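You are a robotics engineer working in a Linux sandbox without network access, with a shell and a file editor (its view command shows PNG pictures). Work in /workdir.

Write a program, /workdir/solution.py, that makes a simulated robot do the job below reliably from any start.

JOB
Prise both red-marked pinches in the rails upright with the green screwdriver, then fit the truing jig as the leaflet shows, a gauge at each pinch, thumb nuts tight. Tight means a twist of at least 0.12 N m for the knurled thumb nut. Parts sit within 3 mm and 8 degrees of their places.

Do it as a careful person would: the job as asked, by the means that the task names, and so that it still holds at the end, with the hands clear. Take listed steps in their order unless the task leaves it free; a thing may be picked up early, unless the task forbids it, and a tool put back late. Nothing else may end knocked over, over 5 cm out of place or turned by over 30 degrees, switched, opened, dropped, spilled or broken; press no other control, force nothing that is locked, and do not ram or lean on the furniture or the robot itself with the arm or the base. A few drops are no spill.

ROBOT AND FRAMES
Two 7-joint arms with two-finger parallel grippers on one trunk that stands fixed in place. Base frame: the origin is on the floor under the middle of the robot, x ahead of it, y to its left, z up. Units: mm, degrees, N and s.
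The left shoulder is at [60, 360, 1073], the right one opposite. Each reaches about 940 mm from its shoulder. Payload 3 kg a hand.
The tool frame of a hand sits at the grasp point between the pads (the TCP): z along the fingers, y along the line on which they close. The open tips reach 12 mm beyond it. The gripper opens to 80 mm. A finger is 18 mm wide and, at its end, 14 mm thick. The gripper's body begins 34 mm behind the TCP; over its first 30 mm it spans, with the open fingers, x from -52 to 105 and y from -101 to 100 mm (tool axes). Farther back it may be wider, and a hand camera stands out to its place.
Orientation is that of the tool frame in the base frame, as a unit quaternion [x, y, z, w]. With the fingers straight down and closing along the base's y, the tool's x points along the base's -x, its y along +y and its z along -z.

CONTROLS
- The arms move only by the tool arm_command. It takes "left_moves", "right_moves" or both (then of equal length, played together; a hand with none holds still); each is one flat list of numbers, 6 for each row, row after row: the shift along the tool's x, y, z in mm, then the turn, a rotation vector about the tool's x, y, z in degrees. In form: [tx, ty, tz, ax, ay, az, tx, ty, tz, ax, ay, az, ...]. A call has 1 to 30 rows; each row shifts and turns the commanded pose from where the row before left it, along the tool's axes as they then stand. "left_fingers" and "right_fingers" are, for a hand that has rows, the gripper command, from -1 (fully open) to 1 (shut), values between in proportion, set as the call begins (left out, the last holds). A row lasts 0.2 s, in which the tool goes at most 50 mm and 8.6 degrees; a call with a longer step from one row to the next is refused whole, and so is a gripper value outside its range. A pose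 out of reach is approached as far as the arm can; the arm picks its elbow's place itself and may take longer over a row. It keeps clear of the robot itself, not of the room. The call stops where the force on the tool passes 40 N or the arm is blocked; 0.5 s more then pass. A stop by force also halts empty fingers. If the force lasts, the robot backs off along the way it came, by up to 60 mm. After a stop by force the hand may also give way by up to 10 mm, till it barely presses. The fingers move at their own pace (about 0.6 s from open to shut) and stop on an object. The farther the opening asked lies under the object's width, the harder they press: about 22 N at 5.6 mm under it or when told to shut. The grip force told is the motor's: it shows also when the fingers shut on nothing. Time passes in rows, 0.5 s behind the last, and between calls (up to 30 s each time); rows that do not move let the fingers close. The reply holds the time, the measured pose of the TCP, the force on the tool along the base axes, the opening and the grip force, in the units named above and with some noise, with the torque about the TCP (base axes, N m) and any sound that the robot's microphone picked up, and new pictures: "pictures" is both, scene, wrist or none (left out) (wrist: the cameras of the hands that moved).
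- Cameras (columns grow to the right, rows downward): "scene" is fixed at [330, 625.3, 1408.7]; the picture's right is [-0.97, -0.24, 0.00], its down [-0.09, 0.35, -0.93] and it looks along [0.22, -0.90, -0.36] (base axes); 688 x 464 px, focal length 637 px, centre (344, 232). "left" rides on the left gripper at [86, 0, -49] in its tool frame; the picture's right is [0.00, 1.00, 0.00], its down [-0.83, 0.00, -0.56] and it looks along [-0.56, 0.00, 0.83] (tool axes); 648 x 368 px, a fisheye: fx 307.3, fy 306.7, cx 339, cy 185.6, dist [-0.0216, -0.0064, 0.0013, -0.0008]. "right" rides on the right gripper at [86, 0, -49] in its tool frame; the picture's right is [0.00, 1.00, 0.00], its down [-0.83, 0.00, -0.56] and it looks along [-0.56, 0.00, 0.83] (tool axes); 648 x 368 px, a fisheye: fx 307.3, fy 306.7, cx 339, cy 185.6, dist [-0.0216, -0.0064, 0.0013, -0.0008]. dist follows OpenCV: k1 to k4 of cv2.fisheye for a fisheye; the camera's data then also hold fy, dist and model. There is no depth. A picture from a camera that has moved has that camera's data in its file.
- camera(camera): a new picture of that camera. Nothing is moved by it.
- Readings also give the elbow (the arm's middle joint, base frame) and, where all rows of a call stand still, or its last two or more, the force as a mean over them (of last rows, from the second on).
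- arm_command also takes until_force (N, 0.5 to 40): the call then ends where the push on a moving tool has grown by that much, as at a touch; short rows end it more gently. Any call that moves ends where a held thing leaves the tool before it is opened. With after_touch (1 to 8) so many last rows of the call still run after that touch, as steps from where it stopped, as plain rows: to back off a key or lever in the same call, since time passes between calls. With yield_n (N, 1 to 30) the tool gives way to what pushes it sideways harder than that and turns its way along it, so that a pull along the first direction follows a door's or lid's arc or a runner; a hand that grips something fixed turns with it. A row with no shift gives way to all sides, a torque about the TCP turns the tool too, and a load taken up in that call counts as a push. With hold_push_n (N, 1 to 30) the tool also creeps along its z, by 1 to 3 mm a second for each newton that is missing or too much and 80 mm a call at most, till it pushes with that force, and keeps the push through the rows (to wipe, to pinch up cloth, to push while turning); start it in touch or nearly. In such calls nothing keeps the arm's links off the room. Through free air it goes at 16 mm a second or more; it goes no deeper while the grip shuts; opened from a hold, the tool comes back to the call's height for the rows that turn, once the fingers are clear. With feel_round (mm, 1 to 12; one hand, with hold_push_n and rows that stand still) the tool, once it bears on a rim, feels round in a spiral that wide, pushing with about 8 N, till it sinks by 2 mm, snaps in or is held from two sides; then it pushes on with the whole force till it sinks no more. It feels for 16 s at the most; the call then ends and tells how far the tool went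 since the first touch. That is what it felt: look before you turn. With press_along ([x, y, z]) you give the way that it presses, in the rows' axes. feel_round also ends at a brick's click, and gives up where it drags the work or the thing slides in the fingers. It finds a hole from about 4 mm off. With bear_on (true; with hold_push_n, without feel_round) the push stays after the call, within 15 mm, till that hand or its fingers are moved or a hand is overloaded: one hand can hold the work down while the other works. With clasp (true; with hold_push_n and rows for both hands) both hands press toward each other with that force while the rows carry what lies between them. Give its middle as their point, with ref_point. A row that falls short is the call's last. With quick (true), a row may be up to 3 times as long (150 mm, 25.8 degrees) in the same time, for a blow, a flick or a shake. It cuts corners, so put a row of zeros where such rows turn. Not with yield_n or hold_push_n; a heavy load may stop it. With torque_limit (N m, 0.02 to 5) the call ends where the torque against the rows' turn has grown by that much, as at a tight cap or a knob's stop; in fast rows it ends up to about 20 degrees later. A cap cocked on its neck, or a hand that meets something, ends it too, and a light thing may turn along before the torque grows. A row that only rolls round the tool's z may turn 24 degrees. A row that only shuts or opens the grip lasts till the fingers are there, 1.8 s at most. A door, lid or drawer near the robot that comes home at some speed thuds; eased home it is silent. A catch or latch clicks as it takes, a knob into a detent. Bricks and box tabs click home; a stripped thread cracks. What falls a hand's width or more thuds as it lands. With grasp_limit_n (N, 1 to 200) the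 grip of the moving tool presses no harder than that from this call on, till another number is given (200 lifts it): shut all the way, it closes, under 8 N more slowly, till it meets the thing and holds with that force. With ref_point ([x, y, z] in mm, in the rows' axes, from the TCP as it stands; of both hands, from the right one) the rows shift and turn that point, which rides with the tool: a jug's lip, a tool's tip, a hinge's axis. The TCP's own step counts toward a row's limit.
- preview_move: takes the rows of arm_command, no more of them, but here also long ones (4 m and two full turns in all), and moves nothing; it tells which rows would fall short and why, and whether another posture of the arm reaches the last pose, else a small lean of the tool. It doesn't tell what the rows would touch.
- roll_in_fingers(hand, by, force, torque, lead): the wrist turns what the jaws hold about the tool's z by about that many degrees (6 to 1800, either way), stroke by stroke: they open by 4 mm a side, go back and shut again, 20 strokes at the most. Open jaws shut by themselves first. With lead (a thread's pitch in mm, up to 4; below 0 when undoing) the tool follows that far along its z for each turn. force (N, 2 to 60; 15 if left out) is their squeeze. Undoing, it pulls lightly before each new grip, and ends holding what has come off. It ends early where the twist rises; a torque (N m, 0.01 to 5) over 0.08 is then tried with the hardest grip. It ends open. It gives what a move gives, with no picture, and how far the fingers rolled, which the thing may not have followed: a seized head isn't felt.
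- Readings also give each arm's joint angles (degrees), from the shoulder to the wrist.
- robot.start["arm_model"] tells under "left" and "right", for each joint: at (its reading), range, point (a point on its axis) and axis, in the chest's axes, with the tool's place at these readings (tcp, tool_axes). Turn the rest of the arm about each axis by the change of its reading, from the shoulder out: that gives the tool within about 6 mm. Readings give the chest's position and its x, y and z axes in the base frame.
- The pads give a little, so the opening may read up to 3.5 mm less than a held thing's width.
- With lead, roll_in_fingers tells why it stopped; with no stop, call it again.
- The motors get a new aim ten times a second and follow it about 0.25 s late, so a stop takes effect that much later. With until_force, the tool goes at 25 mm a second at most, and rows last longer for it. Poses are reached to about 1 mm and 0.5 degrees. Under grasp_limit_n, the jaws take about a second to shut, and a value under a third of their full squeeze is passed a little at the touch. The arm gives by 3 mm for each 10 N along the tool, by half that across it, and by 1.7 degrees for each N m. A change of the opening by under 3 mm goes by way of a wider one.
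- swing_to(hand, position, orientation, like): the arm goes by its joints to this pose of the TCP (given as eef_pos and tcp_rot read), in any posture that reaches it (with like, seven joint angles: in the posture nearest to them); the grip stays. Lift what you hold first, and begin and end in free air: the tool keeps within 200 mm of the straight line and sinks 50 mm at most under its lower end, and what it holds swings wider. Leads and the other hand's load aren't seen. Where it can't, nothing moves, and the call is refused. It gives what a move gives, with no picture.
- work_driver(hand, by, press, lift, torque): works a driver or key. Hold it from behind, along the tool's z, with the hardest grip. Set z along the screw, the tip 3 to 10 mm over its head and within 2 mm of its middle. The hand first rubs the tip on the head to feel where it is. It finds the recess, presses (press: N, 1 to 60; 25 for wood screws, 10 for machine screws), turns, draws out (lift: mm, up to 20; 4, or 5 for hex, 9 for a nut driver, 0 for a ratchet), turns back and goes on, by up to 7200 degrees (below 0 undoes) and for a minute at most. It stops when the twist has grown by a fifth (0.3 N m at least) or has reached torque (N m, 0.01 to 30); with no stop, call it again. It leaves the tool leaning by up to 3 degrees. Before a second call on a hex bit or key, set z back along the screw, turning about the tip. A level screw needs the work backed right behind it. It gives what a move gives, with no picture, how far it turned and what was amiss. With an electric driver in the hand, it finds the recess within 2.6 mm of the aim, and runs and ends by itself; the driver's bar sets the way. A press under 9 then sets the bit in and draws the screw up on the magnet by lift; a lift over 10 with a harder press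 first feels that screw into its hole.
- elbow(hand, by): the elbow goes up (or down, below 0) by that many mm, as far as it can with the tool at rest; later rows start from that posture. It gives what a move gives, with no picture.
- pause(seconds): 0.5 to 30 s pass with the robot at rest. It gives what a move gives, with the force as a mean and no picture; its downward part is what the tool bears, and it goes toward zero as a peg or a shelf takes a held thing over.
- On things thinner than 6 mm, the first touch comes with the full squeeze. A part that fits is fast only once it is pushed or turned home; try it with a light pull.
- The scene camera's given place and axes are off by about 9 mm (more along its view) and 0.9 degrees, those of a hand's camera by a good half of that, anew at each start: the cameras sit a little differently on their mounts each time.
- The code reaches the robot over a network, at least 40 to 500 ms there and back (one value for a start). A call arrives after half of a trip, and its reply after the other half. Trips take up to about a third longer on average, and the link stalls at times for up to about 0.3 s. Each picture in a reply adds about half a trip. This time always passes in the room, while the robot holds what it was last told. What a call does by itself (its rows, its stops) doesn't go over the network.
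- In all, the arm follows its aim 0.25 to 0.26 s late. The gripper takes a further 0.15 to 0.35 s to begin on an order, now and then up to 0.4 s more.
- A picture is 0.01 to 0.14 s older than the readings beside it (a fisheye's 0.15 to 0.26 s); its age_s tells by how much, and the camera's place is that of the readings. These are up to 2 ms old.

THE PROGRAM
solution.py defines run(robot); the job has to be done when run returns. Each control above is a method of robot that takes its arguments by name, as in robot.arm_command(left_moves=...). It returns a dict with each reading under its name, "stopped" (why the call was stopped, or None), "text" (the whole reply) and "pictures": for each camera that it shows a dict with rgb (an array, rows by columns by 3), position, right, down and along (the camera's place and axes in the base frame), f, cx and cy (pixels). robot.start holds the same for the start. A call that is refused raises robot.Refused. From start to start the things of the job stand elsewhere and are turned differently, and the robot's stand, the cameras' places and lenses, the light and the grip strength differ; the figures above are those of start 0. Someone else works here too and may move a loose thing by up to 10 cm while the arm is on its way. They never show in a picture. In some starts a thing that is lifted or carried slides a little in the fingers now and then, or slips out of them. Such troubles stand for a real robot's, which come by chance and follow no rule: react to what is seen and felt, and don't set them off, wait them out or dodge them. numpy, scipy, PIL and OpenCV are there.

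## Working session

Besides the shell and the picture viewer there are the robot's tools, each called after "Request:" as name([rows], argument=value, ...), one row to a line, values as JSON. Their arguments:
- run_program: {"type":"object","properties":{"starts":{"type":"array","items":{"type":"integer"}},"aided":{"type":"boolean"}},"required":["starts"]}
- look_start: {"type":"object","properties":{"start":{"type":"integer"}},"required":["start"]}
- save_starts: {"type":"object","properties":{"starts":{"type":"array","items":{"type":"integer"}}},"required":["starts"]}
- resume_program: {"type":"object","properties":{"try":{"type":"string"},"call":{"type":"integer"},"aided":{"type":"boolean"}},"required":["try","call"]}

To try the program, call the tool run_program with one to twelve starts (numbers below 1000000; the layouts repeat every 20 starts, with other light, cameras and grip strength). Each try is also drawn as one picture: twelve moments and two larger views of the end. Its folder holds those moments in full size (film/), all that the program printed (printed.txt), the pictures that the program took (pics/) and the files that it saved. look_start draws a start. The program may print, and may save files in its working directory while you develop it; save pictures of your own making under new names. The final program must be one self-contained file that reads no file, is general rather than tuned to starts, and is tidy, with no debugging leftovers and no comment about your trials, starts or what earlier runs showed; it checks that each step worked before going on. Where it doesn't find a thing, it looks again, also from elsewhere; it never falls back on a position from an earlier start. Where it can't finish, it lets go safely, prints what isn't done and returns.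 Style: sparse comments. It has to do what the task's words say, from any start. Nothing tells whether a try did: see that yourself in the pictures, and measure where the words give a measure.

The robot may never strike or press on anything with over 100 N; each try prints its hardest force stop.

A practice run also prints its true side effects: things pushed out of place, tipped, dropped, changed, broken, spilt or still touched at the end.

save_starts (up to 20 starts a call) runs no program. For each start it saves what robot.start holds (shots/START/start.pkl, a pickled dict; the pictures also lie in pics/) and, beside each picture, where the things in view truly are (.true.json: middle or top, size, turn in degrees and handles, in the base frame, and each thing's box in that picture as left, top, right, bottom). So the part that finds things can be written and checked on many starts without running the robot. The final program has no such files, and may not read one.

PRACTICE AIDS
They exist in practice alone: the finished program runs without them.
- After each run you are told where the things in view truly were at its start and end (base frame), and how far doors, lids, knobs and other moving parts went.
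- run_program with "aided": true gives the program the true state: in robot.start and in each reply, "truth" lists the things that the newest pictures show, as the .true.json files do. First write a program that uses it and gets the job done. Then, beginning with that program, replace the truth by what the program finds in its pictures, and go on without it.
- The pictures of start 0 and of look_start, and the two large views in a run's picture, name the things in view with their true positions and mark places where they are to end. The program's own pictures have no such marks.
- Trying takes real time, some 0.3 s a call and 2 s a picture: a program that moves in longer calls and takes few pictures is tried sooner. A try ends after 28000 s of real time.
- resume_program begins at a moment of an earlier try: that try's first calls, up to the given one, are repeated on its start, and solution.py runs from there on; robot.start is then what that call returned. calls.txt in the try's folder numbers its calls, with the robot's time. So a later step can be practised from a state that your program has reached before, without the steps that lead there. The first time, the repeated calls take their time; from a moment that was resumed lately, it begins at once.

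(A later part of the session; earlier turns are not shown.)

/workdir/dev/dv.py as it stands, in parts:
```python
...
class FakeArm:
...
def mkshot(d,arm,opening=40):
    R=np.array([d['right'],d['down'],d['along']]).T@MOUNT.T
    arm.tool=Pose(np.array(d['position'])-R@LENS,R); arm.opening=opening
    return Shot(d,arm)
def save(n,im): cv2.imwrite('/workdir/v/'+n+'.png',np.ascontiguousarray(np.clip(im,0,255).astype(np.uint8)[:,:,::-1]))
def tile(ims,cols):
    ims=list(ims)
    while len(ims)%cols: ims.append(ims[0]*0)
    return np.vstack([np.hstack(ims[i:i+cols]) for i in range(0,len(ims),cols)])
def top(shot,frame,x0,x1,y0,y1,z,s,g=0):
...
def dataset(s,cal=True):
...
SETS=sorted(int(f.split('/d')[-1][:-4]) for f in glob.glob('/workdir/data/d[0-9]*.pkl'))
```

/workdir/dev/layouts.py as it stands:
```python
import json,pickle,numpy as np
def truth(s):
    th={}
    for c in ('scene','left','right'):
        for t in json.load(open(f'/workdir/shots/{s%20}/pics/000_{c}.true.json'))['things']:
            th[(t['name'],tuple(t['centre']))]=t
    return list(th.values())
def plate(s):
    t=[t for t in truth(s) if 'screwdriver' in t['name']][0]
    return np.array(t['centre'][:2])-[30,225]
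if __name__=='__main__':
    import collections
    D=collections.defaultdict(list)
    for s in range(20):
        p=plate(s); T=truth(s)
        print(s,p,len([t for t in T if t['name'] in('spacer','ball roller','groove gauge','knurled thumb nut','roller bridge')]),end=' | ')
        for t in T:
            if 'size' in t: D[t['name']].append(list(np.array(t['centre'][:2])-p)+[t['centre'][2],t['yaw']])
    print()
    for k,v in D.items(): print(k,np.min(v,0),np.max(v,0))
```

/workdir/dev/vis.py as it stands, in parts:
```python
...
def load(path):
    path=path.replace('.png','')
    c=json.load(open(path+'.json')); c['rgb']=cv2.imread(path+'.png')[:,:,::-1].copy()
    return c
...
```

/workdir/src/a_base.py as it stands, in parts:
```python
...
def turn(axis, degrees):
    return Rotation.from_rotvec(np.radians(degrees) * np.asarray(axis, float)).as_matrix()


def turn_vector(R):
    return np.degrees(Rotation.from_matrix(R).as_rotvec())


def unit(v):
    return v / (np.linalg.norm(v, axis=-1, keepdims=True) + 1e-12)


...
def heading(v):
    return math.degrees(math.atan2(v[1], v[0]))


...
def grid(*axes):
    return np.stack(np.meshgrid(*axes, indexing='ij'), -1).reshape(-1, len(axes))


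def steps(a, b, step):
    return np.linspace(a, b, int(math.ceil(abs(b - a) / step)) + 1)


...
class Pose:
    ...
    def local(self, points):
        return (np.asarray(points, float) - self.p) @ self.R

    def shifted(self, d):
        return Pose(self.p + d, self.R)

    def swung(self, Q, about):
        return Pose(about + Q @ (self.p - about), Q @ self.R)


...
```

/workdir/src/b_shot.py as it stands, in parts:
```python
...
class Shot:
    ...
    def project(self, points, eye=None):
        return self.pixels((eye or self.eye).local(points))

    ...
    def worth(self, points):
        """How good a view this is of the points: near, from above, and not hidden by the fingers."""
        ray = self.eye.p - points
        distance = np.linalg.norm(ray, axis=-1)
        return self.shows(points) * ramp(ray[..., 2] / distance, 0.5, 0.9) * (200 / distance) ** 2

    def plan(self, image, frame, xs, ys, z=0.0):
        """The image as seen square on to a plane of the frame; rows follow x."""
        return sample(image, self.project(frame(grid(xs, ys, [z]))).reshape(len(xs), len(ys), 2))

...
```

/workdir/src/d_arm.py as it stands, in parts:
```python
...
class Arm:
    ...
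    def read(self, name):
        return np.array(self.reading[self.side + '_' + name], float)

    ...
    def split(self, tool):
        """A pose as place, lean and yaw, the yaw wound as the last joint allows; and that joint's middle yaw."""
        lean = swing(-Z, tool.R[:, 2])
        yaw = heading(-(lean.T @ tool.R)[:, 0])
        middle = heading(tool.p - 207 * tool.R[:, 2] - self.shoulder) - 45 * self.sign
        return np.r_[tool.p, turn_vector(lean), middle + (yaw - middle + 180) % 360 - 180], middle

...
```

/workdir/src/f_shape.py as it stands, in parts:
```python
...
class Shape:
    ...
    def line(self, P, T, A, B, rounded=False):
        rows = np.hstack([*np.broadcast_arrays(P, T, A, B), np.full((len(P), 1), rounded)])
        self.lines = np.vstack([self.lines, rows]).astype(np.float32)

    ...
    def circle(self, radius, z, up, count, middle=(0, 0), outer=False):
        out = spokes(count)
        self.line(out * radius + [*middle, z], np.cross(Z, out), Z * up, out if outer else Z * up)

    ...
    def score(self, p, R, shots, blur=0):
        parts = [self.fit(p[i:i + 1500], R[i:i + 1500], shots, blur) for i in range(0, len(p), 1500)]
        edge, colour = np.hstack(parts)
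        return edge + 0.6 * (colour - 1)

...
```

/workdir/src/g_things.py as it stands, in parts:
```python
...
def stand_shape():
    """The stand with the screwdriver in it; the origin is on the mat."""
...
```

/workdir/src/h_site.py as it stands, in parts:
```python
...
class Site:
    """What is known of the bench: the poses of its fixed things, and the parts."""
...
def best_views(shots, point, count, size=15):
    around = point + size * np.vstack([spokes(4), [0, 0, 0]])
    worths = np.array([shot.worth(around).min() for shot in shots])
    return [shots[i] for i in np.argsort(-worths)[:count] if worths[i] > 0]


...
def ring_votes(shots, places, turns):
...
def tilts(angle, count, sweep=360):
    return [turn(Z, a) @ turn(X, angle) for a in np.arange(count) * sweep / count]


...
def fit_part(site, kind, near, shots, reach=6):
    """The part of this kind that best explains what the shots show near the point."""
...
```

Request:
run_program(starts=[22], aided=true)

```text
start 22: the program ran to its end; ended at 144 s after 59 calls; force stops 0; side effects: none; picture: runs/017_start22/film.png
truly, at the start (base frame, mm): groove gauge middle [617.0, -326.0, 979.0], turned -89.0 degrees; groove gauge middle [690.0, -422.0, 973.0], turned -43.0 degrees; spacer middle [509.0, -164.0, 964.0], turned 108.0 degrees; spacer middle [654.0, -128.0, 964.0], turned 114.0 degrees; ball roller middle [621.0, -30.0, 977.0], turned -61.0 degrees; ball roller middle [502.0, -66.0, 965.0], turned 25.0 degrees; spacer middle [461.0, -226.0, 964.0], turned -110.0 degrees; spacer middle [598.0, -440.0, 964.0], turned -25.0 degrees; roller bridge middle [507.0, 29.0, 964.0], turned -121.0 degrees; knurled thumb nut middle [562.0, -357.0, 986.0], turned 34.0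 degrees; knurled thumb nut middle [578.0, -397.0, 986.0], turned -89.0 degrees; green flat screwdriver middle [620.0, 125.0, 1070.0], turned 47.0 degrees; near pinched rail middle [588.0, -15.0, 982.0], turned to 18.0 degrees (shut -2.0, open 24.0); jig parts board middle [556.0, -362.0, 972.0], turned -89.0 degrees; far pinched rail middle [592.0, -185.0, 982.0], turned to 18.0 degrees (shut -2.0, open 24.0); jig leaflet middle [784.0, -132.0, 1093.0], turned -91.0 degrees
truly, at the end (base frame, mm): groove gauge middle [617.0, -326.0, 979.0], turned -89.0 degrees; groove gauge middle [690.0, -422.0, 973.0], turned -43.0 degrees; spacer middle [509.0, -164.0, 964.0], turned 108.0 degrees; spacer middle [654.0, -128.0, 964.0], turned 114.0 degrees; ball roller middle [621.0, -30.0, 977.0], turned -61.0 degrees; ball roller middle [502.0, -66.0, 965.0], turned 25.0 degrees; spacer middle [461.0, -226.0, 964.0], turned -110.0 degrees; spacer middle [598.0, -440.0, 964.0], turned -25.0 degrees; roller bridge middle [507.0, 29.0, 964.0], turned -121.0 degrees; knurled thumb nut middle [562.0, -357.0, 986.0], turned 34.0 degrees; knurled thumb nut middle [578.0, -397.0, 986.0], turned -89.0 degrees; green flat screwdriver middle [620.0, 125.0, 1070.0], turned 47.0 degrees; vice jaw middle [358.0, 500.0, 970.0], slid to 0.0 (shut 0.0, open 80.0); near pinched rail middle [588.0, -15.0, 982.0], turned to 18.0 degrees (shut -2.0, open 24.0); vice screw bar middle [283.0, 500.0, 946.0], turned to 0.0 degrees (shut 0.0, open 200.0); far pinched rail middle [592.0, -185.0, 982.0], turned to 18.0 degrees (shut -2.0, open 24.0)
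truly, parts that move: near pinched rail turns from -2 (shut) to 24 (open) degrees: 18 at the start, 18 to 18 on the way, 18 at the end; far pinched rail turns from -2 (shut) to 24 (open) degrees: 18 at the start, 18 to 18 on the way, 18 at the end; vice jaw slides from 0 (shut) to 80 (open) mm: 0 at the start, 0 to 0 on the way, 0 at the end; vice screw bar turns from 0 (shut) to 200 (open) degrees: 0 at the start, 0 to 0 on the way, 0 at the end
```

```bash
cd /workdir; cp runs/017_start22/log.pkl data/exp1.pkl; cat > dev/t20.py <<'E'
exec(open('/workdir/dev/dv.py').read())
np.set_printoptions(precision=0)
log,model,chest=pickle.load(open('/workdir/data/exp1.pkl','rb'))
m=model['right']
def fk(q):
    T=Pose([0,0,0]); ax=[];pt=[]
    for a,p,d in zip(m['axis'],m['point'],np.array(q)-m['at']):
        a=unit(np.array(a)); ax.append(T.R@a); pt.append(T(p)); T=T@Pose([0,0,0]).swung(turn(a,d),np.array(p))
    tool=(T@Pose(m['tcp'],np.array(m['tool_axes']).T)).shifted(chest)
    pt=np.array(pt)+chest; ax=np.array(ax)
    return tool,pt,ax
def swivel(pt):
    l=unit(pt[4]-pt[0]); up=unit(Z-l*l[2]); e=pt[3]-pt[0]
    return math.degrees(math.atan2(e@np.cross(l,up),e@up))
if __name__=='__main__':
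  for tag,q,el,p,R,rows,extra,st,t in log:
    tool,pt,ax=fk(q)
    print(tag[:5].ljust(5),q,el,p,int(heading(-R[:,0])),'sw %.0f'%swivel(pt),round(np.linalg.norm(tool.p-p),1),'' if rows is None else len(rows),(st or '')[:50],extra[0] if extra else '')
  print([e[6][1] for e in log if e[0]=='elbow'][1][-400:])
E
python3 dev/t20.py
```

```text
start [ -4. -18.  -3. 101.  -1.  96.  -7.] [  43. -364. 1397.] [ 498. -417. 1317.] 0 sw 1 0.5   
move  [  33.   -3.   12.   96.    2.   88. -116.] [ 104. -315. 1393.] [ 433.   28. 1247.] 161 sw -1 0.6 22  
move  [ 30. -10.  14. 104.   1.  81. -74.] [  70. -333. 1400.] [ 426.   13. 1251.] 118 sw -3 0.7 6  
move  [ 26. -16.  17. 111.   1.  75. -32.] [  36. -345. 1398.] [ 420.   -3. 1255.] 75 sw -6 0.9 6  
move  [ 20. -23.  22. 118.   2.  69.   9.] [  -3. -351. 1392.] [ 411.  -19. 1259.] 32 sw -12 0.5 6  
move  [ 18. -25.  23. 120.   3.  67.  22.] [ -13. -349. 1392.] [ 411.  -24. 1260.] 17 sw -14 0.9 2  
move  [ 25. -13.   0. 106.   2.  87. -79.] [  65. -355. 1398.] [ 496. -148. 1257.] 103 sw -0 0.6 12  
move  [  27.  -28.   -4.  125.  -13.   66. -115.] [  -9. -401. 1390.] [ 495. -208. 1262.] 139 sw 3 0.9 6  
move  [  28.  -40.   -8.  139.  -29.   49. -140.] [ -54. -435. 1369.] [ 494. -260. 1265.] 172 sw 9 0.6 5  
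move  [ 11. -32.   2. 121. -16.  91. -87.] [ -34. -376. 1384.] [ 435. -330. 1270.] 99 sw -2 0.8 11  
still [ 11. -32.   2. 121. -16.  91. -87.] [ -34. -376. 1384.] [ 435. -330. 1270.] 99 sw -2 0.6   
elbow [ 11. -32.   2. 121. -16.  91. -87.] [ -34. -376. 1384.] [ 435. -330. 1270.] 99 sw -2 0.6   60
move  [  3. -29.   4. 121. -10.  83. -49.] [ -22. -353. 1390.] [ 474. -342. 1269.] 56 sw -3 0.5 6  
move  [ -5. -26.   7. 120.  -4.  74. -12.] [  -8. -342. 1392.] [ 513. -355. 1267.] 15 sw -5 0.7 6  
move  [-10. -24.   9. 119.  -0.  69.  14.] [   9. -340. 1394.] [ 539. -363. 1267.] -14 sw -6 0.2 4  
move  [ 19.  -8.  14. 102.  10.  84. -77.] [  88. -331. 1397.] [ 477.  -42. 1250.] 109 sw -3 0.8 17  
move  [ 28. -22.  23. 109.  -0.  92. -86.] [   0. -354. 1392.] [ 321.  -11. 1282.] 135 sw -13 0.7 5  
move  [  4. -38.   8. 126. -24. 102. -72.] [ -70. -360. 1374.] [ 371. -377. 1272.] 79 sw -9 0.3 9  
move  [ 16. -42.  14. 132. -28.  93. -85.] [ -93. -384. 1362.] [ 373. -288. 1273.] 109 sw -17 0.7 5  
still [ 15. -42.  14. 132. -28.  93. -85.] [ -93. -384. 1362.] [ 373. -288. 1273.] 109 sw -17 0.3   
elbow [ 26. -41.   7. 131. -32.  96. -81.] [ -76. -414. 1364.] [ 373. -288. 1273.] 109 sw -9 0.3   200
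move  [ -4. -34.  19. 116.  21. 108.  44.] [ -51. -323. 1379.] [ 340. -173. 1285.] -27 sw -20 0.5 20  
move  [  7. -35.  20. 117.  11. 103.  11.] [ -61. -345. 1377.] [ 330. -149. 1285.] 13 sw -21 0.3 6  
move  [ 18. -33.  21. 116.  -1. 101. -20.] [ -51. -367. 1382.] [ 321. -126. 1285.] 54 sw -20 0.2 6  
move  [ 27. -29.  23. 114. -14. 102. -52.] [ -31. -373. 1384.] [ 311. -102. 1286.] 94 sw -18 0.5 6  
move  [ 32. -26.  24. 113. -20. 105. -68.] [ -20. -370. 1388.] [ 306.  -90. 1286.] 117 sw -17 0.6 3  
move  [  38.  -23.  -24.  112.   -8.   94. -166.] [  39. -420. 1393.] [ 480. -304. 1259.] -177 sw 14 0.8 10  
move  [  30.  -23.  -19.  112.   -3.   96. -125.] [  27. -411. 1393.] [ 466. -309. 1262.] 136 sw 12 0.6 6  
move  [ 22. -23. -15. 112.   2.  99. -83.] [  21. -398. 1394.] [ 452. -315. 1265.] 91 sw 9 0.3 6  
move  [ 14. -24. -10. 113.   6. 102. -42.] [  12. -389. 1396.] [ 438. -322. 1267.] 47 sw 7 0.5 6  
move  [  5. -24.  -6. 112.  11. 106.  -0.] [   8. -372. 1394.] [ 424. -328. 1269.] 3 sw 4 0.5 7  
move  [ -3. -24.  -2. 113.  14. 110.  41.] [   2. -362. 1396.] [ 410. -335. 1271.] -42 sw 1 0.2 6  
move  [ 16.  -1.  11.  86. -11. 122. -24.] [ 129. -321. 1389.] [ 470. -195. 1284.] 47 sw -0 0.8 13  
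still [ 16.  -1.  11.  86. -11. 122. -24.] [ 129. -321. 1389.] [ 470. -195. 1284.] 47 sw -0 0.6   
elbow [-75. -32.  76.  86.  10. 122. -50.] [  97. -195. 1349.] [ 470. -195. 1284.] 47 sw -45 0.5   -40
move  [-50. -27.  60.  97.  11. 113. -84.] [  49. -230. 1375.] [ 443. -178. 1273.] 92 sw -34 0.6 6  
move  [ -31.  -29.   45.  107.   15.  105. -124.] [   5. -258. 1378.] [ 416. -163. 1261.] 134 sw -30 0.4 6  
move  [ -16.  -34.   34.  117.   20.   97. -165.] [ -44. -282. 1371.] [ 389. -147. 1250.] 178 sw -29 0.7 6  
move  [ -43.  -59.   34.  132.    9.   91. -116.] [ -78. -165. 1292.] [ 367. -348. 1254.] 94 sw -58 0.6 12  
move  [-49. -65.  38. 123.  30. 113. -78.] [ -73. -132. 1264.] [ 333. -218. 1260.] 59 sw -77 0.8 6  
move  [-82. -69.  52.  88.  72. 132.  46.] [  90.  -74. 1234.] [ 453.  -18. 1276.] -48 sw -99 0.2 15  
move  [-85. -77.  40. 116.  50. 126.  30.] [  88.  -61. 1205.] [ 409. -255. 1258.] -70 sw -101 0.6 6  
move  [-89. -77.  39. 123.  45. 120.  26.] [ 108.  -65. 1205.] [ 396. -333. 1249.] -77 sw -97 0.4 2  
still [-89. -77.  39. 123.  45. 120.  26.] [ 108.  -65. 1208.] [ 396. -333. 1249.] -77 sw -97 0.3   
elbow [ -5. -39.   7. 128.   3.  90.  78.] [ -76. -340. 1370.] [ 396. -333. 1250.] -77 sw -8 0.4   200
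move  [ 37. -18.   9. 106. -20. 108. -58.] [  34. -361. 1398.] [ 382. -131. 1288.] 98 sw -4 0.3 24  
move  [ 29.  -4.   2.  90.  -6. 102. -38.] [ 110. -329. 1393.] [ 497. -125. 1286.] 68 sw -0 0.7 5  
move  [ 20. -24.  -4. 116.  -3.  77.   7.] [  10. -384. 1395.] [ 504. -252. 1278.] 8 sw 3 0.6 9  
move  [ 27. -18. -11. 110.   0.  82. -36.] [  48. -382. 1398.] [ 522. -235. 1269.] 52 sw 5 0.6 6  
move  [ 31. -10. -16. 102.   6.  88. -81.] [  91. -367. 1398.] [ 539. -219. 1261.] 95 sw 4 0.5 6  
move  [  32.   -5.  -18.   97.   10.   92. -111.] [ 115. -355. 1395.] [ 551. -207. 1254.] 124 sw 2 0.5 4  
move  [  7. -24.  -9. 119.  26.  83.  78.] [   7. -378. 1394.] [ 495. -294. 1260.] -79 sw 5 0.2 28  
move  [  5. -25.  -8. 120.  27.  83.  91.] [   2. -377. 1393.] [ 491. -299. 1259.] -96 sw 5 0.6 2  
still [  5. -25.  -8. 121.  27.  83.  91.] [   2. -377. 1393.] [ 491. -299. 1259.] -96 sw 5 0.4   
elbow [  5. -25.  -8. 121.  27.  83.  91.] [   2. -377. 1393.] [ 491. -299. 1259.] -96 sw 5 0.5   30
move  [ 15. -26.  -2. 120.  18.  81.  64.] [  -3. -379. 1393.] [ 468. -211. 1262.] -51 sw 2 0.5 6  
move  [ 24. -21.   3. 113.   9.  84.  36.] [  24. -372. 1398.] [ 444. -123. 1266.] -9 sw -2 0.3 6  
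move  [ 32. -11.   8. 101.   2.  92.   7.] [  71. -338. 1400.] [ 421.  -35. 1268.] 33 sw -2 0.6 6  
move  [ 38.   3.  14.  83.  -4. 104. -18.] [ 126. -283. 1384.] [ 401.   40. 1272.] 69 sw 1 0.5 5  
4]
right_contact_force: [-0.2, -0.1, -0.3]
right_wrist_torque: [0.01, 0.0, -0.02]
right_opening: 80.0
right_finger_force: 0.1
right_joint angles: [25.6, -40.8, 7.2, 131.0, -32.5, 96.3, -80.6]
right_elbow: [-76.0, -414.5, 1364.2]
right hand out of reach, approached as far as the arm can: row 1
chest position: [0.3, -0.0, 1073.0]
chest axes: [[1.0, 0.0, 0.0], [0.0, 1.0, 0.0001], [0.0, -0.0001, 1.0]]
```

```bash
cd /workdir; cat > dev/t21.py <<'E'
__name__='x'
exec(open('/workdir/dev/t20.py').read())
def track(q,goal,W,n=2):
    for _ in range(n):
        tool,pt,ax=fk(q)
        J=np.vstack([np.cross(ax,tool.p-pt).T/300,ax.T])
        e=np.r_[(goal.p-tool.p)/300,np.radians(turn_vector(goal.R@tool.R.T))]
        q=q+np.degrees(W*(J.T@np.linalg.solve((J*W)@J.T+1e-5*np.eye(6),e)))
    return q
def errs(W):
  out=[]
  for a,b in zip(log,log[1:]):
    if b[0]!='move': continue
    q=a[1].copy(); T=fk(q)[0]
    for r in b[5]:
        T=T@Pose(r[:3],turn(r[3:],1)); q=track(q,T,W)
    out.append((swivel(fk(a[1])[1]),swivel(fk(b[1])[1]),swivel(fk(q)[1]),len(b[5]),b[1][6]))
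  return np.array(out)
E=errs(np.ones(7)); np.set_printoptions(precision=1); print(np.c_[E,E[:,2]-E[:,1]].round(1)); print(np.std(E[:,2]-E[:,1]))
E
python3 dev/t21.py
```

```text
[[   1.5   -0.9   -0.9   22.  -116.5   -0. ]
 [  -0.9   -3.2   -3.1    6.   -74.     0.1]
 [  -3.2   -6.5   -6.6    6.   -32.3   -0.1]
 [  -6.5  -12.1  -11.9    6.     8.6    0.2]
 [ -12.1  -14.1  -14.2    2.    22.    -0.1]
 [ -14.1   -0.     0.1   12.   -78.9    0.1]
 [  -0.     2.5    2.6    6.  -114.6    0.1]
 [   2.5    8.6    8.4    5.  -140.    -0.2]
 [   8.6   -1.5   -1.9   11.   -87.    -0.3]
 [  -1.5   -3.3   -3.6    6.   -49.4   -0.3]
 [  -3.3   -4.7   -5.     6.   -12.1   -0.3]
 [  -4.7   -5.5   -5.5    4.    13.6    0. ]
 [  -5.5   -2.5   -2.7   17.   -77.1   -0.1]
 [  -2.5  -12.9  -13.     5.   -86.3   -0.1]
 [ -12.9   -8.9   -7.4    9.   -72.1    1.5]
 [  -8.9  -16.6  -16.7    5.   -85.1   -0.2]
 [  -8.6  -20.   -20.7   20.    43.5   -0.7]
 [ -20.   -20.9  -21.3    6.    11.    -0.4]
 [ -20.9  -20.3  -20.5    6.   -20.3   -0.2]
 [ -20.3  -18.3  -18.3    6.   -51.9    0. ]
 [ -18.3  -16.5  -16.7    3.   -68.1   -0.2]
 [ -16.5   14.2   14.3   10.  -166.2    0.1]
 [  14.2   11.7   11.8    6.  -124.6    0.2]
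 [  11.7    9.1    9.2    6.   -83.2    0.2]
 [   9.1    6.6    6.6    6.   -42.     0. ]
 [   6.6    3.9    3.9    7.    -0.5    0. ]
 [   3.9    1.1    1.2    6.    41.     0.1]
 [   1.1   -0.2   -0.2   13.   -23.6   -0. ]
 [ -44.7  -33.6  -32.6    6.   -84.1    0.9]
 [ -33.6  -30.2  -31.2    6.  -123.9   -1. ]
 [ -30.2  -29.3  -28.9    6.  -164.7    0.3]
 [ -29.3  -57.5  -57.1   12.  -115.5    0.5]
 [ -57.5  -77.3  -77.1    6.   -77.6    0.3]
 [ -77.3  -99.1 -100.    15.    46.4   -0.9]
 [ -99.1 -100.8 -100.9    6.    29.8   -0.1]
 [-100.8  -97.2  -97.5    2.    26.1   -0.3]
 [  -8.    -4.4   -4.    24.   -57.5    0.4]
 [  -4.4   -0.2   -0.2    5.   -38.2    0. ]
 [  -0.2    2.8    2.1    9.     6.9   -0.8]
 [   2.8    4.8    5.     6.   -36.4    0.3]
 [   4.8    4.     4.2    6.   -81.     0.2]
 [   4.     2.2    2.3    4.  -110.8    0.1]
 [   2.2    5.3    5.1   28.    77.9   -0.2]
 [   5.3    4.8    5.     2.    91.     0.1]
 [   4.8    1.7    1.1    6.    63.8   -0.6]
 [   1.7   -1.7   -1.5    6.    36.2    0.2]
 [  -1.7   -2.2   -2.     6.     6.9    0.1]
 [  -2.2    1.     1.     5.   -18.5   -0.1]]
0.4046959374206717
```

```bash
cd /workdir; cat > dev/t22.py <<'E'
exec(open('/workdir/dev/dv.py').read())
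import json
ims=[]
for s in (4,0):
    st=pickle.load(open(f'/workdir/shots/{s}/start.pkl','rb'))
    sh=mkshot(st['pictures']['right'],FakeArm('right'),80)
    im=cv2.resize((255*(sh.rgb/255.)**.5).astype(np.uint8),None,fx=2,fy=2)
    for y,c in ((-500,(255,0,0)),(-550,(0,255,0)),(-600,(0,255,255)),(-650,(255,255,0))):
        for u in sh.project(grid(steps(-300,1100,60),[y],[0])): cv2.circle(im,tuple(np.int32(u*2+.5)),1,c,-1)
    ims.append(im[:,200:850])
save('a',np.hstack(ims))
E
python3 dev/t22.py
```

```text
(no output)
```

View /workdir/v/a.png

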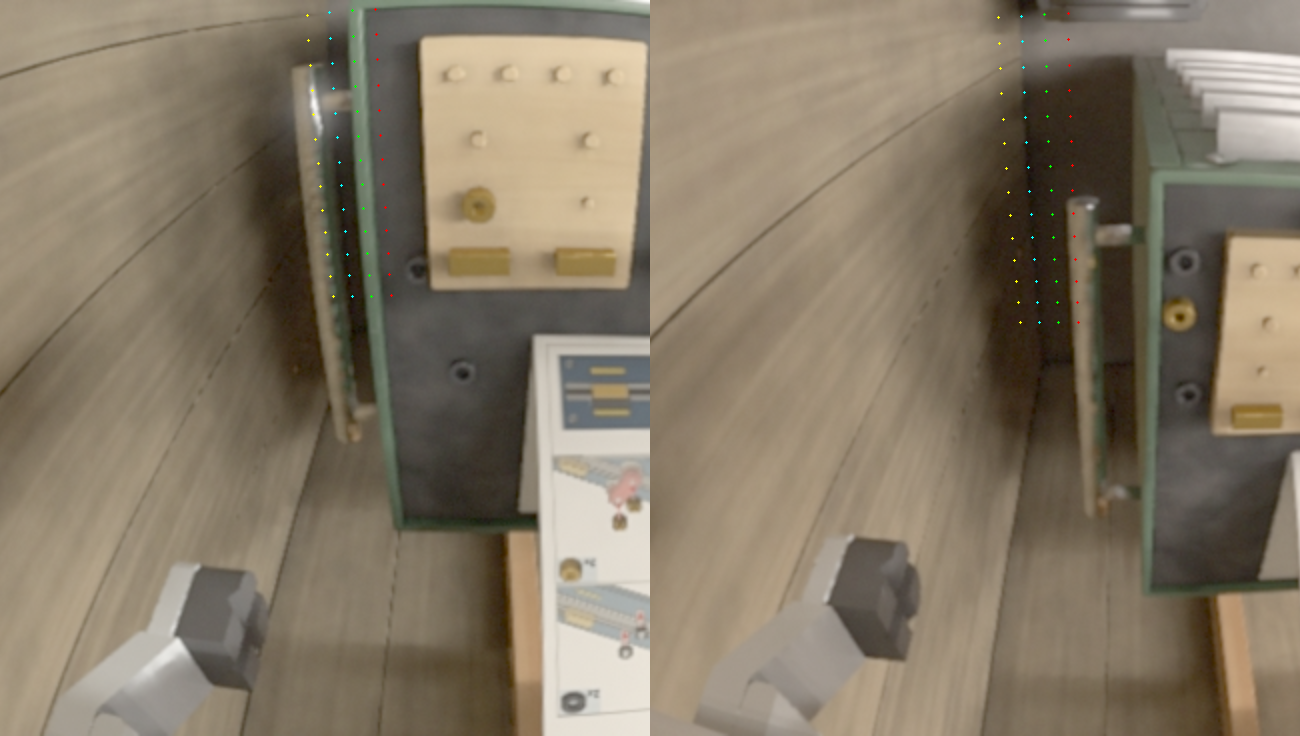

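```bash
cd /workdir; mkdir -p data/r016; cp runs/016_start24/*.pkl data/r016/; cat dev/t6.py; cat >> dev/dv.py <<'E'
def kept(f):
    data,(p,R),fixed=pickle.load(open(f,'rb')); A={}; S=[]
    for d,side,mount,bal,op,tr in data:
        a=A.setdefault(side,FakeArm(side)); a.mount=mount; a.balance=bal
        d=dict(d); d['rgb']=cv2.imdecode(d['rgb'],1); x=mkshot(d,a,op); x.truth=tr; S.append(x)
    site=Site(); site.fixed={n:Pose(*v) for n,v in fixed.items()}
    return S,Pose(p,R),site
def overlay(shot,shape,pose,centre,half,zoom,gamma=1.0,dots=True):
    c=shot.project(np.array([centre]))[0]
    M=np.array([[zoom,0,(half-c[0])*zoom],[0,zoom,(half-c[1])*zoom]])
    im=cv2.warpAffine((255*(shot.rgb/255.)**gamma).astype(np.uint8),M,(int(2*half*zoom),)*2,flags=cv2.INTER_CUBIC)
    if shape is not None and dots:
        P,T,A,B,r=np.split(shape.lines,[3,6,9,12],axis=1); e=pose.local(shot.eye.p)
        a,b=((e-P)*A).sum(1)>0,((e-P)*B).sum(1)>0
        for u in shot.project(pose(P[np.where(r[:,0]>0,a^b,a|b)]))@M[:,:2].T+M[:,2]: cv2.circle(im,tuple(np.int32(u+.5)),1,(255,0,255),-1)
    return im
E
cat > dev/t23.py <<'E'
exec(open('/workdir/dev/dv.py').read())
S,pose,site=kept('/workdir/data/r016/driver002.pkl')
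print(len(S))
save('a',tile([overlay(s,DRIVER.shape,pose,pose(z*Z),65,3.3) for z in (130,35) for s in S],3))
E
python3 dev/t23.py
```

```text
from dv import *
def draw(shot,shape,pose,im=None):
    im=shot.rgb.copy() if im is None else im
    L=shape.lines; eye=pose.local(shot.eye.p); a=((eye-L[:,:3])*L[:,6:9]).sum(1)>0; b=((eye-L[:,:3])*L[:,9:12]).sum(1)>0
    v=np.where(L[:,12]>0,a^b,a|b); return shot.project(pose(L[v,:3]))
def crop(shot,shape,pose,size=104,k=2,centre=None):
    u=shot.project(pose.p if centre is None else centre); im=cv2.resize(cv2.getRectSubPix(shot.rgb,(size,size),tuple(map(float,u))),None,fx=k,fy=k,interpolation=cv2.INTER_CUBIC)
    im=(255*(im/255.)**.7).astype(np.uint8)
    for q in draw(shot,shape,pose): 
        c=((q-u+(size-1)/2+.5)*k-.5); cv2.circle(im,(int(c[0]*16),int(c[1]*16)),12,(0,255,255),-1,cv2.LINE_AA,4)
    return np.rot90(im,2)
if __name__=='__main__':
  ims=[]
  for s in SETS:
    S,o,T=dataset(s,False); V=[x for x in S if x.tag=='over']; t=time.time()
    sc,plate=plate_shape().search(grid(steps(300,750,15),steps(-300,250,15),[930,970,1010]),yaw_turns([-30,-15,0,15,30]),V,[8,8,15,0,0,6])
    t1=time.time()-t
    sl,lf=leaflet_shape().search(plate(grid(steps(50,230,8),steps(-150,150,12),[MAT])),plate.R@yaw_turns([-20,-10,-5,0,5,10,20]),V,[6,10,0,0,0,3])
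    ss,st=stand_shape().search(plate(grid(steps(-140,300,8),steps(-350,320,8),[MAT])),plate.R[None],V,[5,5,0,0,0,5])
    g=lambda n:[t for t in T+S[0].truth+S[1].truth if n in t['name']][0]
    tl=g('leaflet')
    print(s,'plate',round(sc,2),plate.p-o.p,round(heading(plate.R[:,0]),1),'leaf',round(sl,2),lf([96.5,0,0])[:2]-tl['centre'][:2],round(heading(lf.R[:,0])-90-tl['yaw'],1),'stand',round(ss,2),st.p-o([30,225,-12]),round(t1,1),round(time.time()-t,1))
    S,plate,T=dataset(s); V=[x for x in S if x.tag in('over','sur','cal')]; t=time.time()
    W=[x for x in S if x.tag in('over','sur')]
    sl,lf=leaflet_shape().refine(Pose([*lf.p[:2],plate.p[2]+MAT],lf.R),W,[4,4,0,0,0,1])
    ss,st=stand_shape().refine(Pose([*st.p[:2],plate.p[2]+MAT],st.R),[x for x in S if x.tag=='sd'],[4,4,0,0,0,3])
    sb,bd=board_shape().search(plate(grid(steps(-80,220,10),steps(-300,250,10),[MAT])),plate.R@yaw_turns([-20,-10,0,10,20]),S[:1],[5,5,0,0,0,4])
    sb,bd=board_shape().refine(bd,[x for x in W if x.shows(bd.p)],[2,2,0,0,0,1])
    sy,ty=tray_shape().search(plate(grid(steps(0,160,5),steps(-100,60,5),[MAT])),plate.R[None],S[:2],[3,3,0,0,0,1])
    sy,ty=tray_shape().refine(ty,W,[2,2,0,0,0,.3])
    tb=g('board')
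    print('   leaf',round(sl,2),lf([96.5,0,0])[:2]-tl['centre'][:2],round(heading(lf.R[:,0])-90-tl['yaw'],1),'stand',round(ss,2),st.p-o([30,225,-12]),round(heading(st.R[:,0]),1),'board',round(sb,2),bd.p[:2]-tb['centre'][:2],round(heading(bd.R[:,0])-90-tb['yaw'],1),'tray',round(sy,2),plate.local(ty.p)[:2],round(heading(ty.R[:,0]),1),round(time.time()-t,1))
    if s in(20,23): ims+=[crop(x,stand_shape(),st,280,1.5,st.p+100*Z) for x in S if x.tag=='sd']
  save('a',tile(ims,3))
3
```

View /workdir/v/a.png

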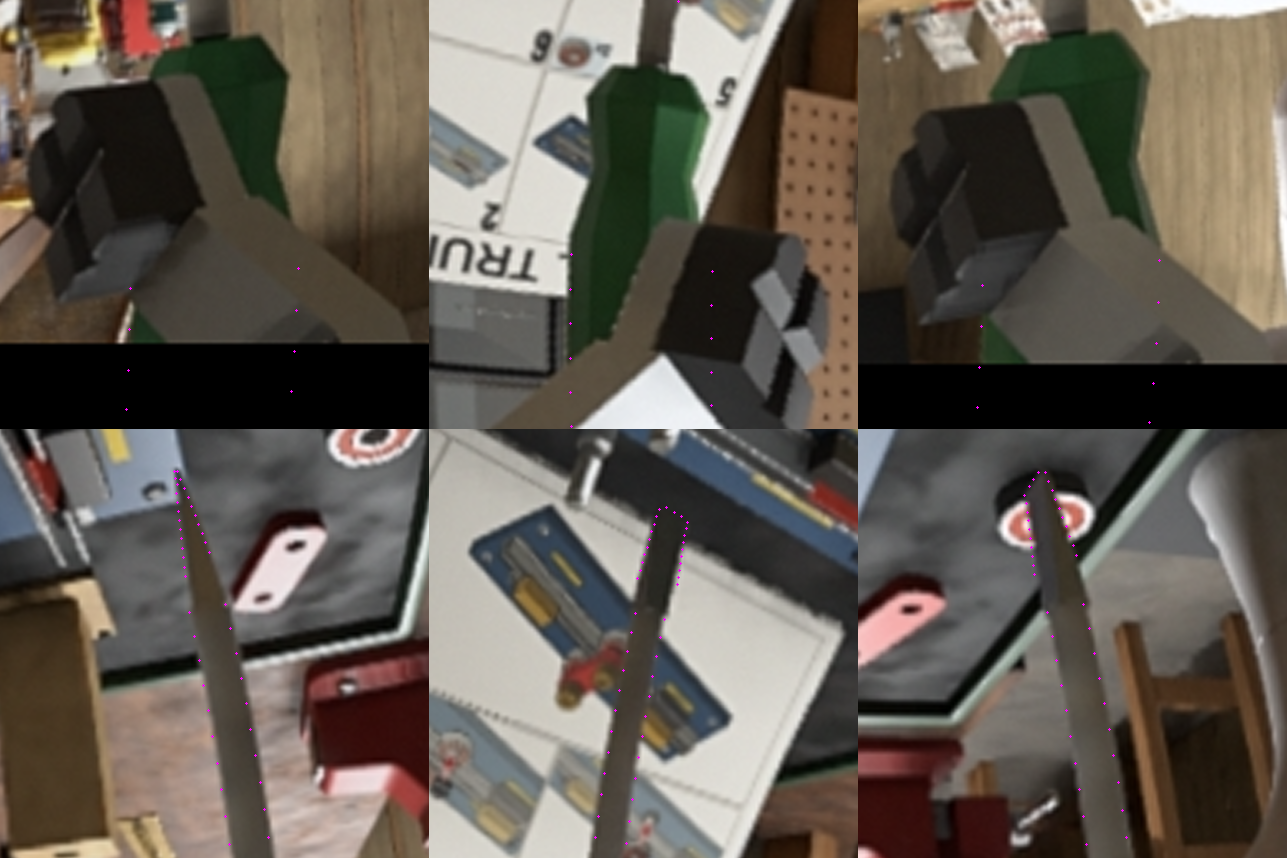

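```bash
cd /workdir; cat > dev/t23.py <<'E'
exec(open('/workdir/dev/dv.py').read())
S,pose,site=kept('/workdir/data/r016/driver002.pkl')
a=[]
for s in S:
    xs=np.arange(-20,20,1/5); zs=np.arange(-8,135,1/5)
    e=pose.local(s.eye.p); d=unit(e*[1,1,0]); fr=pose@Pose([0,0,0],np.c_[np.cross(Z,d),Z,d])
    im=np.clip(255*(s.plan(s.rgb,fr,xs,zs)/255)**.7,0,255).astype(np.uint8)
    for z in range(0,135,5): cv2.line(im,((z+8)*5,0),((z+8)*5,12 if z%10 else 25),(255,0,255)); 
    for z in range(0,135,10): cv2.putText(im,str(z),((z+8)*5-8,38),0,.4,(255,0,255))
    for z in range(0,135,5):
        for x in (-4,0,4): im[(x+20)*5,(z+8)*5]=(0,255,255)
    print(e); a.append(im)
S,plate,site=kept('/workdir/data/r016/survey001.pkl')
print(len(S))
S,plate,T=dataset(20); st=Pose(plate([30,225,-12])); b=[]
for s in [x for x in S if x.tag=='sd'][:3]:
    b.append(overlay(s,stand_shape(),st,st(103*Z),50,3))
save('a',np.hstack([cv2.copyMakeBorder(np.vstack(a),0,300,0,0,0),np.vstack(b)]))
E
python3 dev/t23.py
```

```text
[172.64   3.6  103.82]
[ 103.62 -187.3   128.83]
[145.38  86.81 107.96]
30
```

View /workdir/v/a.png

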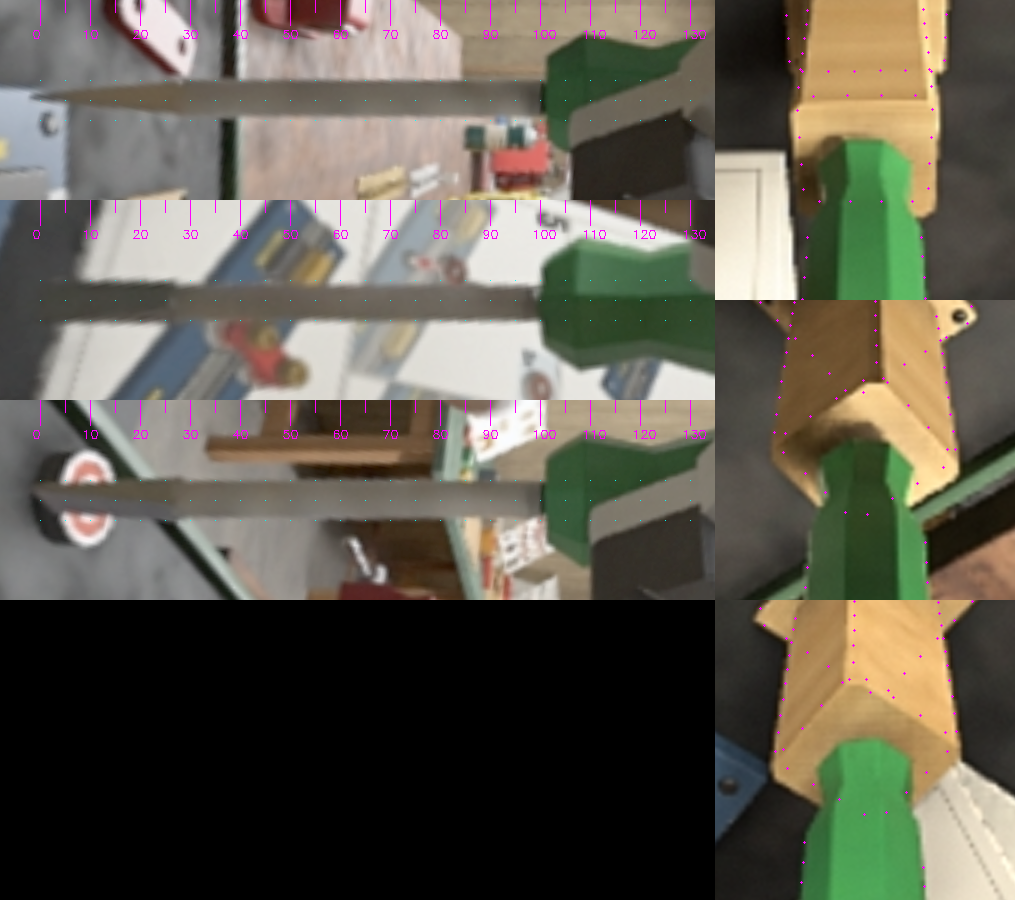

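```bash
cd /workdir; cat > dev/t23.py <<'E'
exec(open('/workdir/dev/dv.py').read())
D=[dataset(s) for s in SETS[:6]]
for h in (17,17.5,18,18.5):
  row=[]
  for z in (104,106,107,108,109,110):
    POST=np.array([h,h,z]); sh=stand_shape()
    row.append(np.mean([sh.score(plate([[30,225,-12]]),plate.R[None],[x for x in S if x.tag=='sd'])[0] for S,plate,T in D]))
  print(h,np.array(row))
ims=[]
for f,y in (('pinch003',85),('pinch004',-85)):
    S,plate,site=kept(f'/workdir/data/r016/{f}.pkl')
    for s in S: ims.append(top(s,plate,-22,22,y-35,y+35,17.5,8,10)); print(plate.local(s.eye.p))
S,plate,T=D[0]
for y in (85,-85):
    s=best_views(S,plate([0,y,17]),1)[0]; ims.append(top(s,plate,-22,22,y-35,y+35,17.5,8,10)); print(plate.local(s.eye.p))
save('a',tile([(255*(i/255.)**.7).astype(np.uint8) for i in ims],2))
E
OMP_NUM_THREADS=1 python3 dev/t23.py
```

```text
17 [0.32 0.28 0.27 0.26 0.26 0.26]
17.5 [0.34 0.3  0.28 0.27 0.27 0.28]
18 [0.36 0.34 0.32 0.3  0.3  0.31]
18.5 [0.36 0.37 0.36 0.34 0.33 0.34]
[  0.58  85.85 152.65]
[  0.38  87.15 151.75]
[ -0.04 -83.59 150.05]
[  2.26 -84.09 152.25]
[-33.07  33.45 155.89]
[ -31.46 -139.94  160.99]
```

View /workdir/v/a.png

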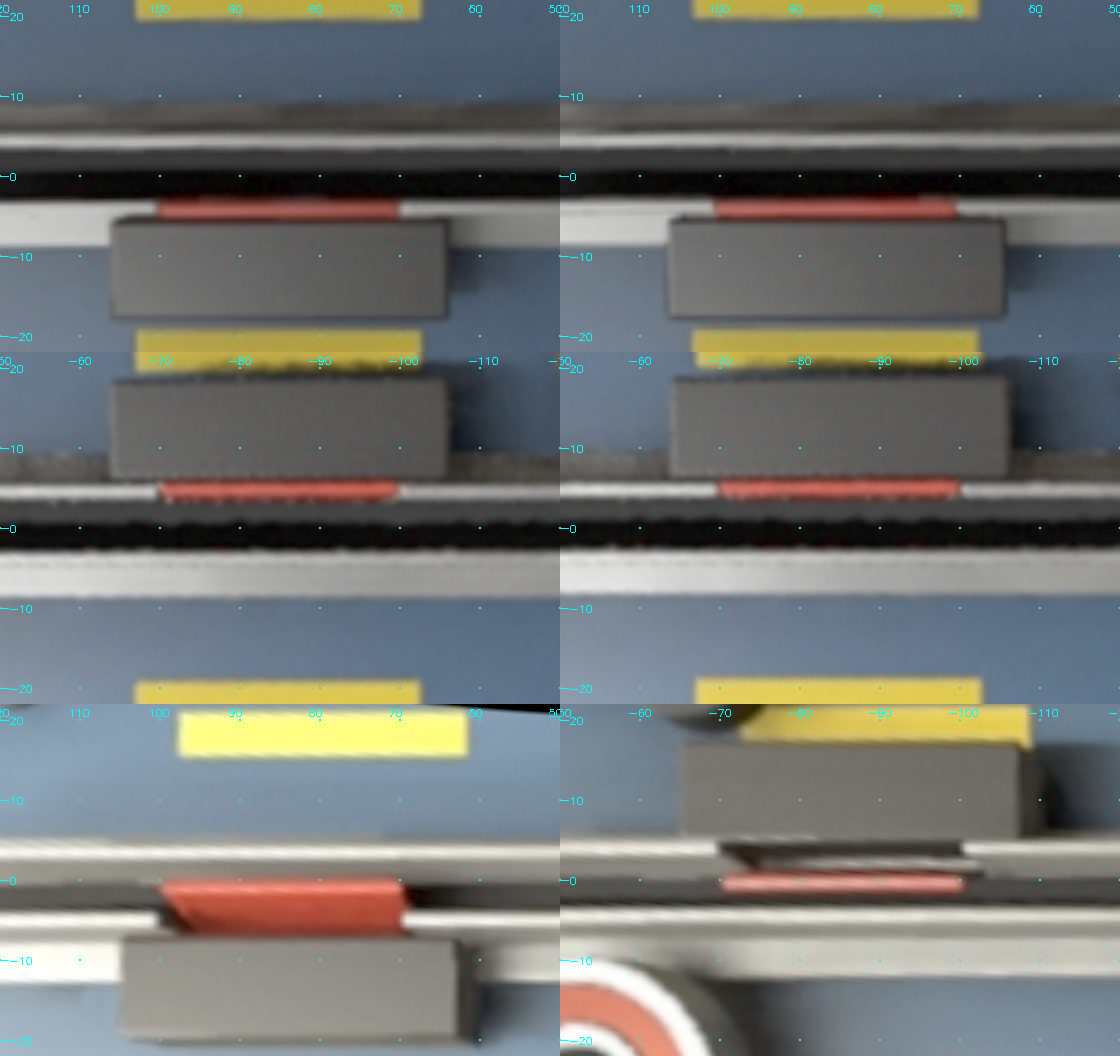

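```bash
cd /workdir; cat > dev/t24.py <<'E'
exec(open('/workdir/dev/dv.py').read())
S,plate,site=kept('/workdir/data/r016/survey001.pkl')
p=np.array([580.3,-322,964.])
print({n:(plate.local(v.p),round(heading(v.R[:,0]),1)) for n,v in site.fixed.items()})
W=[(s.worth(p[None])[0],i) for i,s in enumerate(S)]; W=sorted(W)[::-1][:6]
for w,i in W: print(i,round(w,2),plate.local(S[i].eye.p),ring_votes([S[i]],p[None],tilts(0,1)))
P=p+grid(steps(-4,4,1),steps(-4,4,1),[0]); print(ring_votes(S,P,tilts(0,1)).max())
part=fit_part(site,SPACER,p,best_views(S,p,3,10)); print(part.score,part.pose.p)
save('a',tile([overlay(S[i],SPACER.shape,Pose(p),p,35,5,.6) for w,i in W],3))
E
OMP_NUM_THREADS=1 python3 dev/t24.py
```

```text
{'plate': (array([0., 0., 0.]), -0.0), 'leaflet': (array([ 97.04, -26.67, -12.  ]), -0.6), 'stand': (array([ 29.76, 225.6 , -12.  ]), -0.5), 'driver': (array([ 29.76, 225.6 ,  -4.  ]), -0.5), 'tray': (array([ 80.93, -19.78, -12.  ]), -0.0), 'board': (array([ -36.94, -245.34,  -12.  ]), 0.9)}
27 1.01 [  21.37 -382.51  180.4 ] [0.47]
28 0.76 [ 143.82 -311.57  192.9 ] [0.4]
24 0.57 [  22.55 -196.66  212.5 ] [0.07]
23 0.5 [-100.33 -311.73  212.3 ] [0.28]
29 0.49 [ 176.99 -311.4   227.9 ] [-0.04]
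0 0.17 [-181.39 -260.52  393.69] [0.13]
0.29740857694692907
0.28004099066013455 [ 580.67 -321.    965.01]
```

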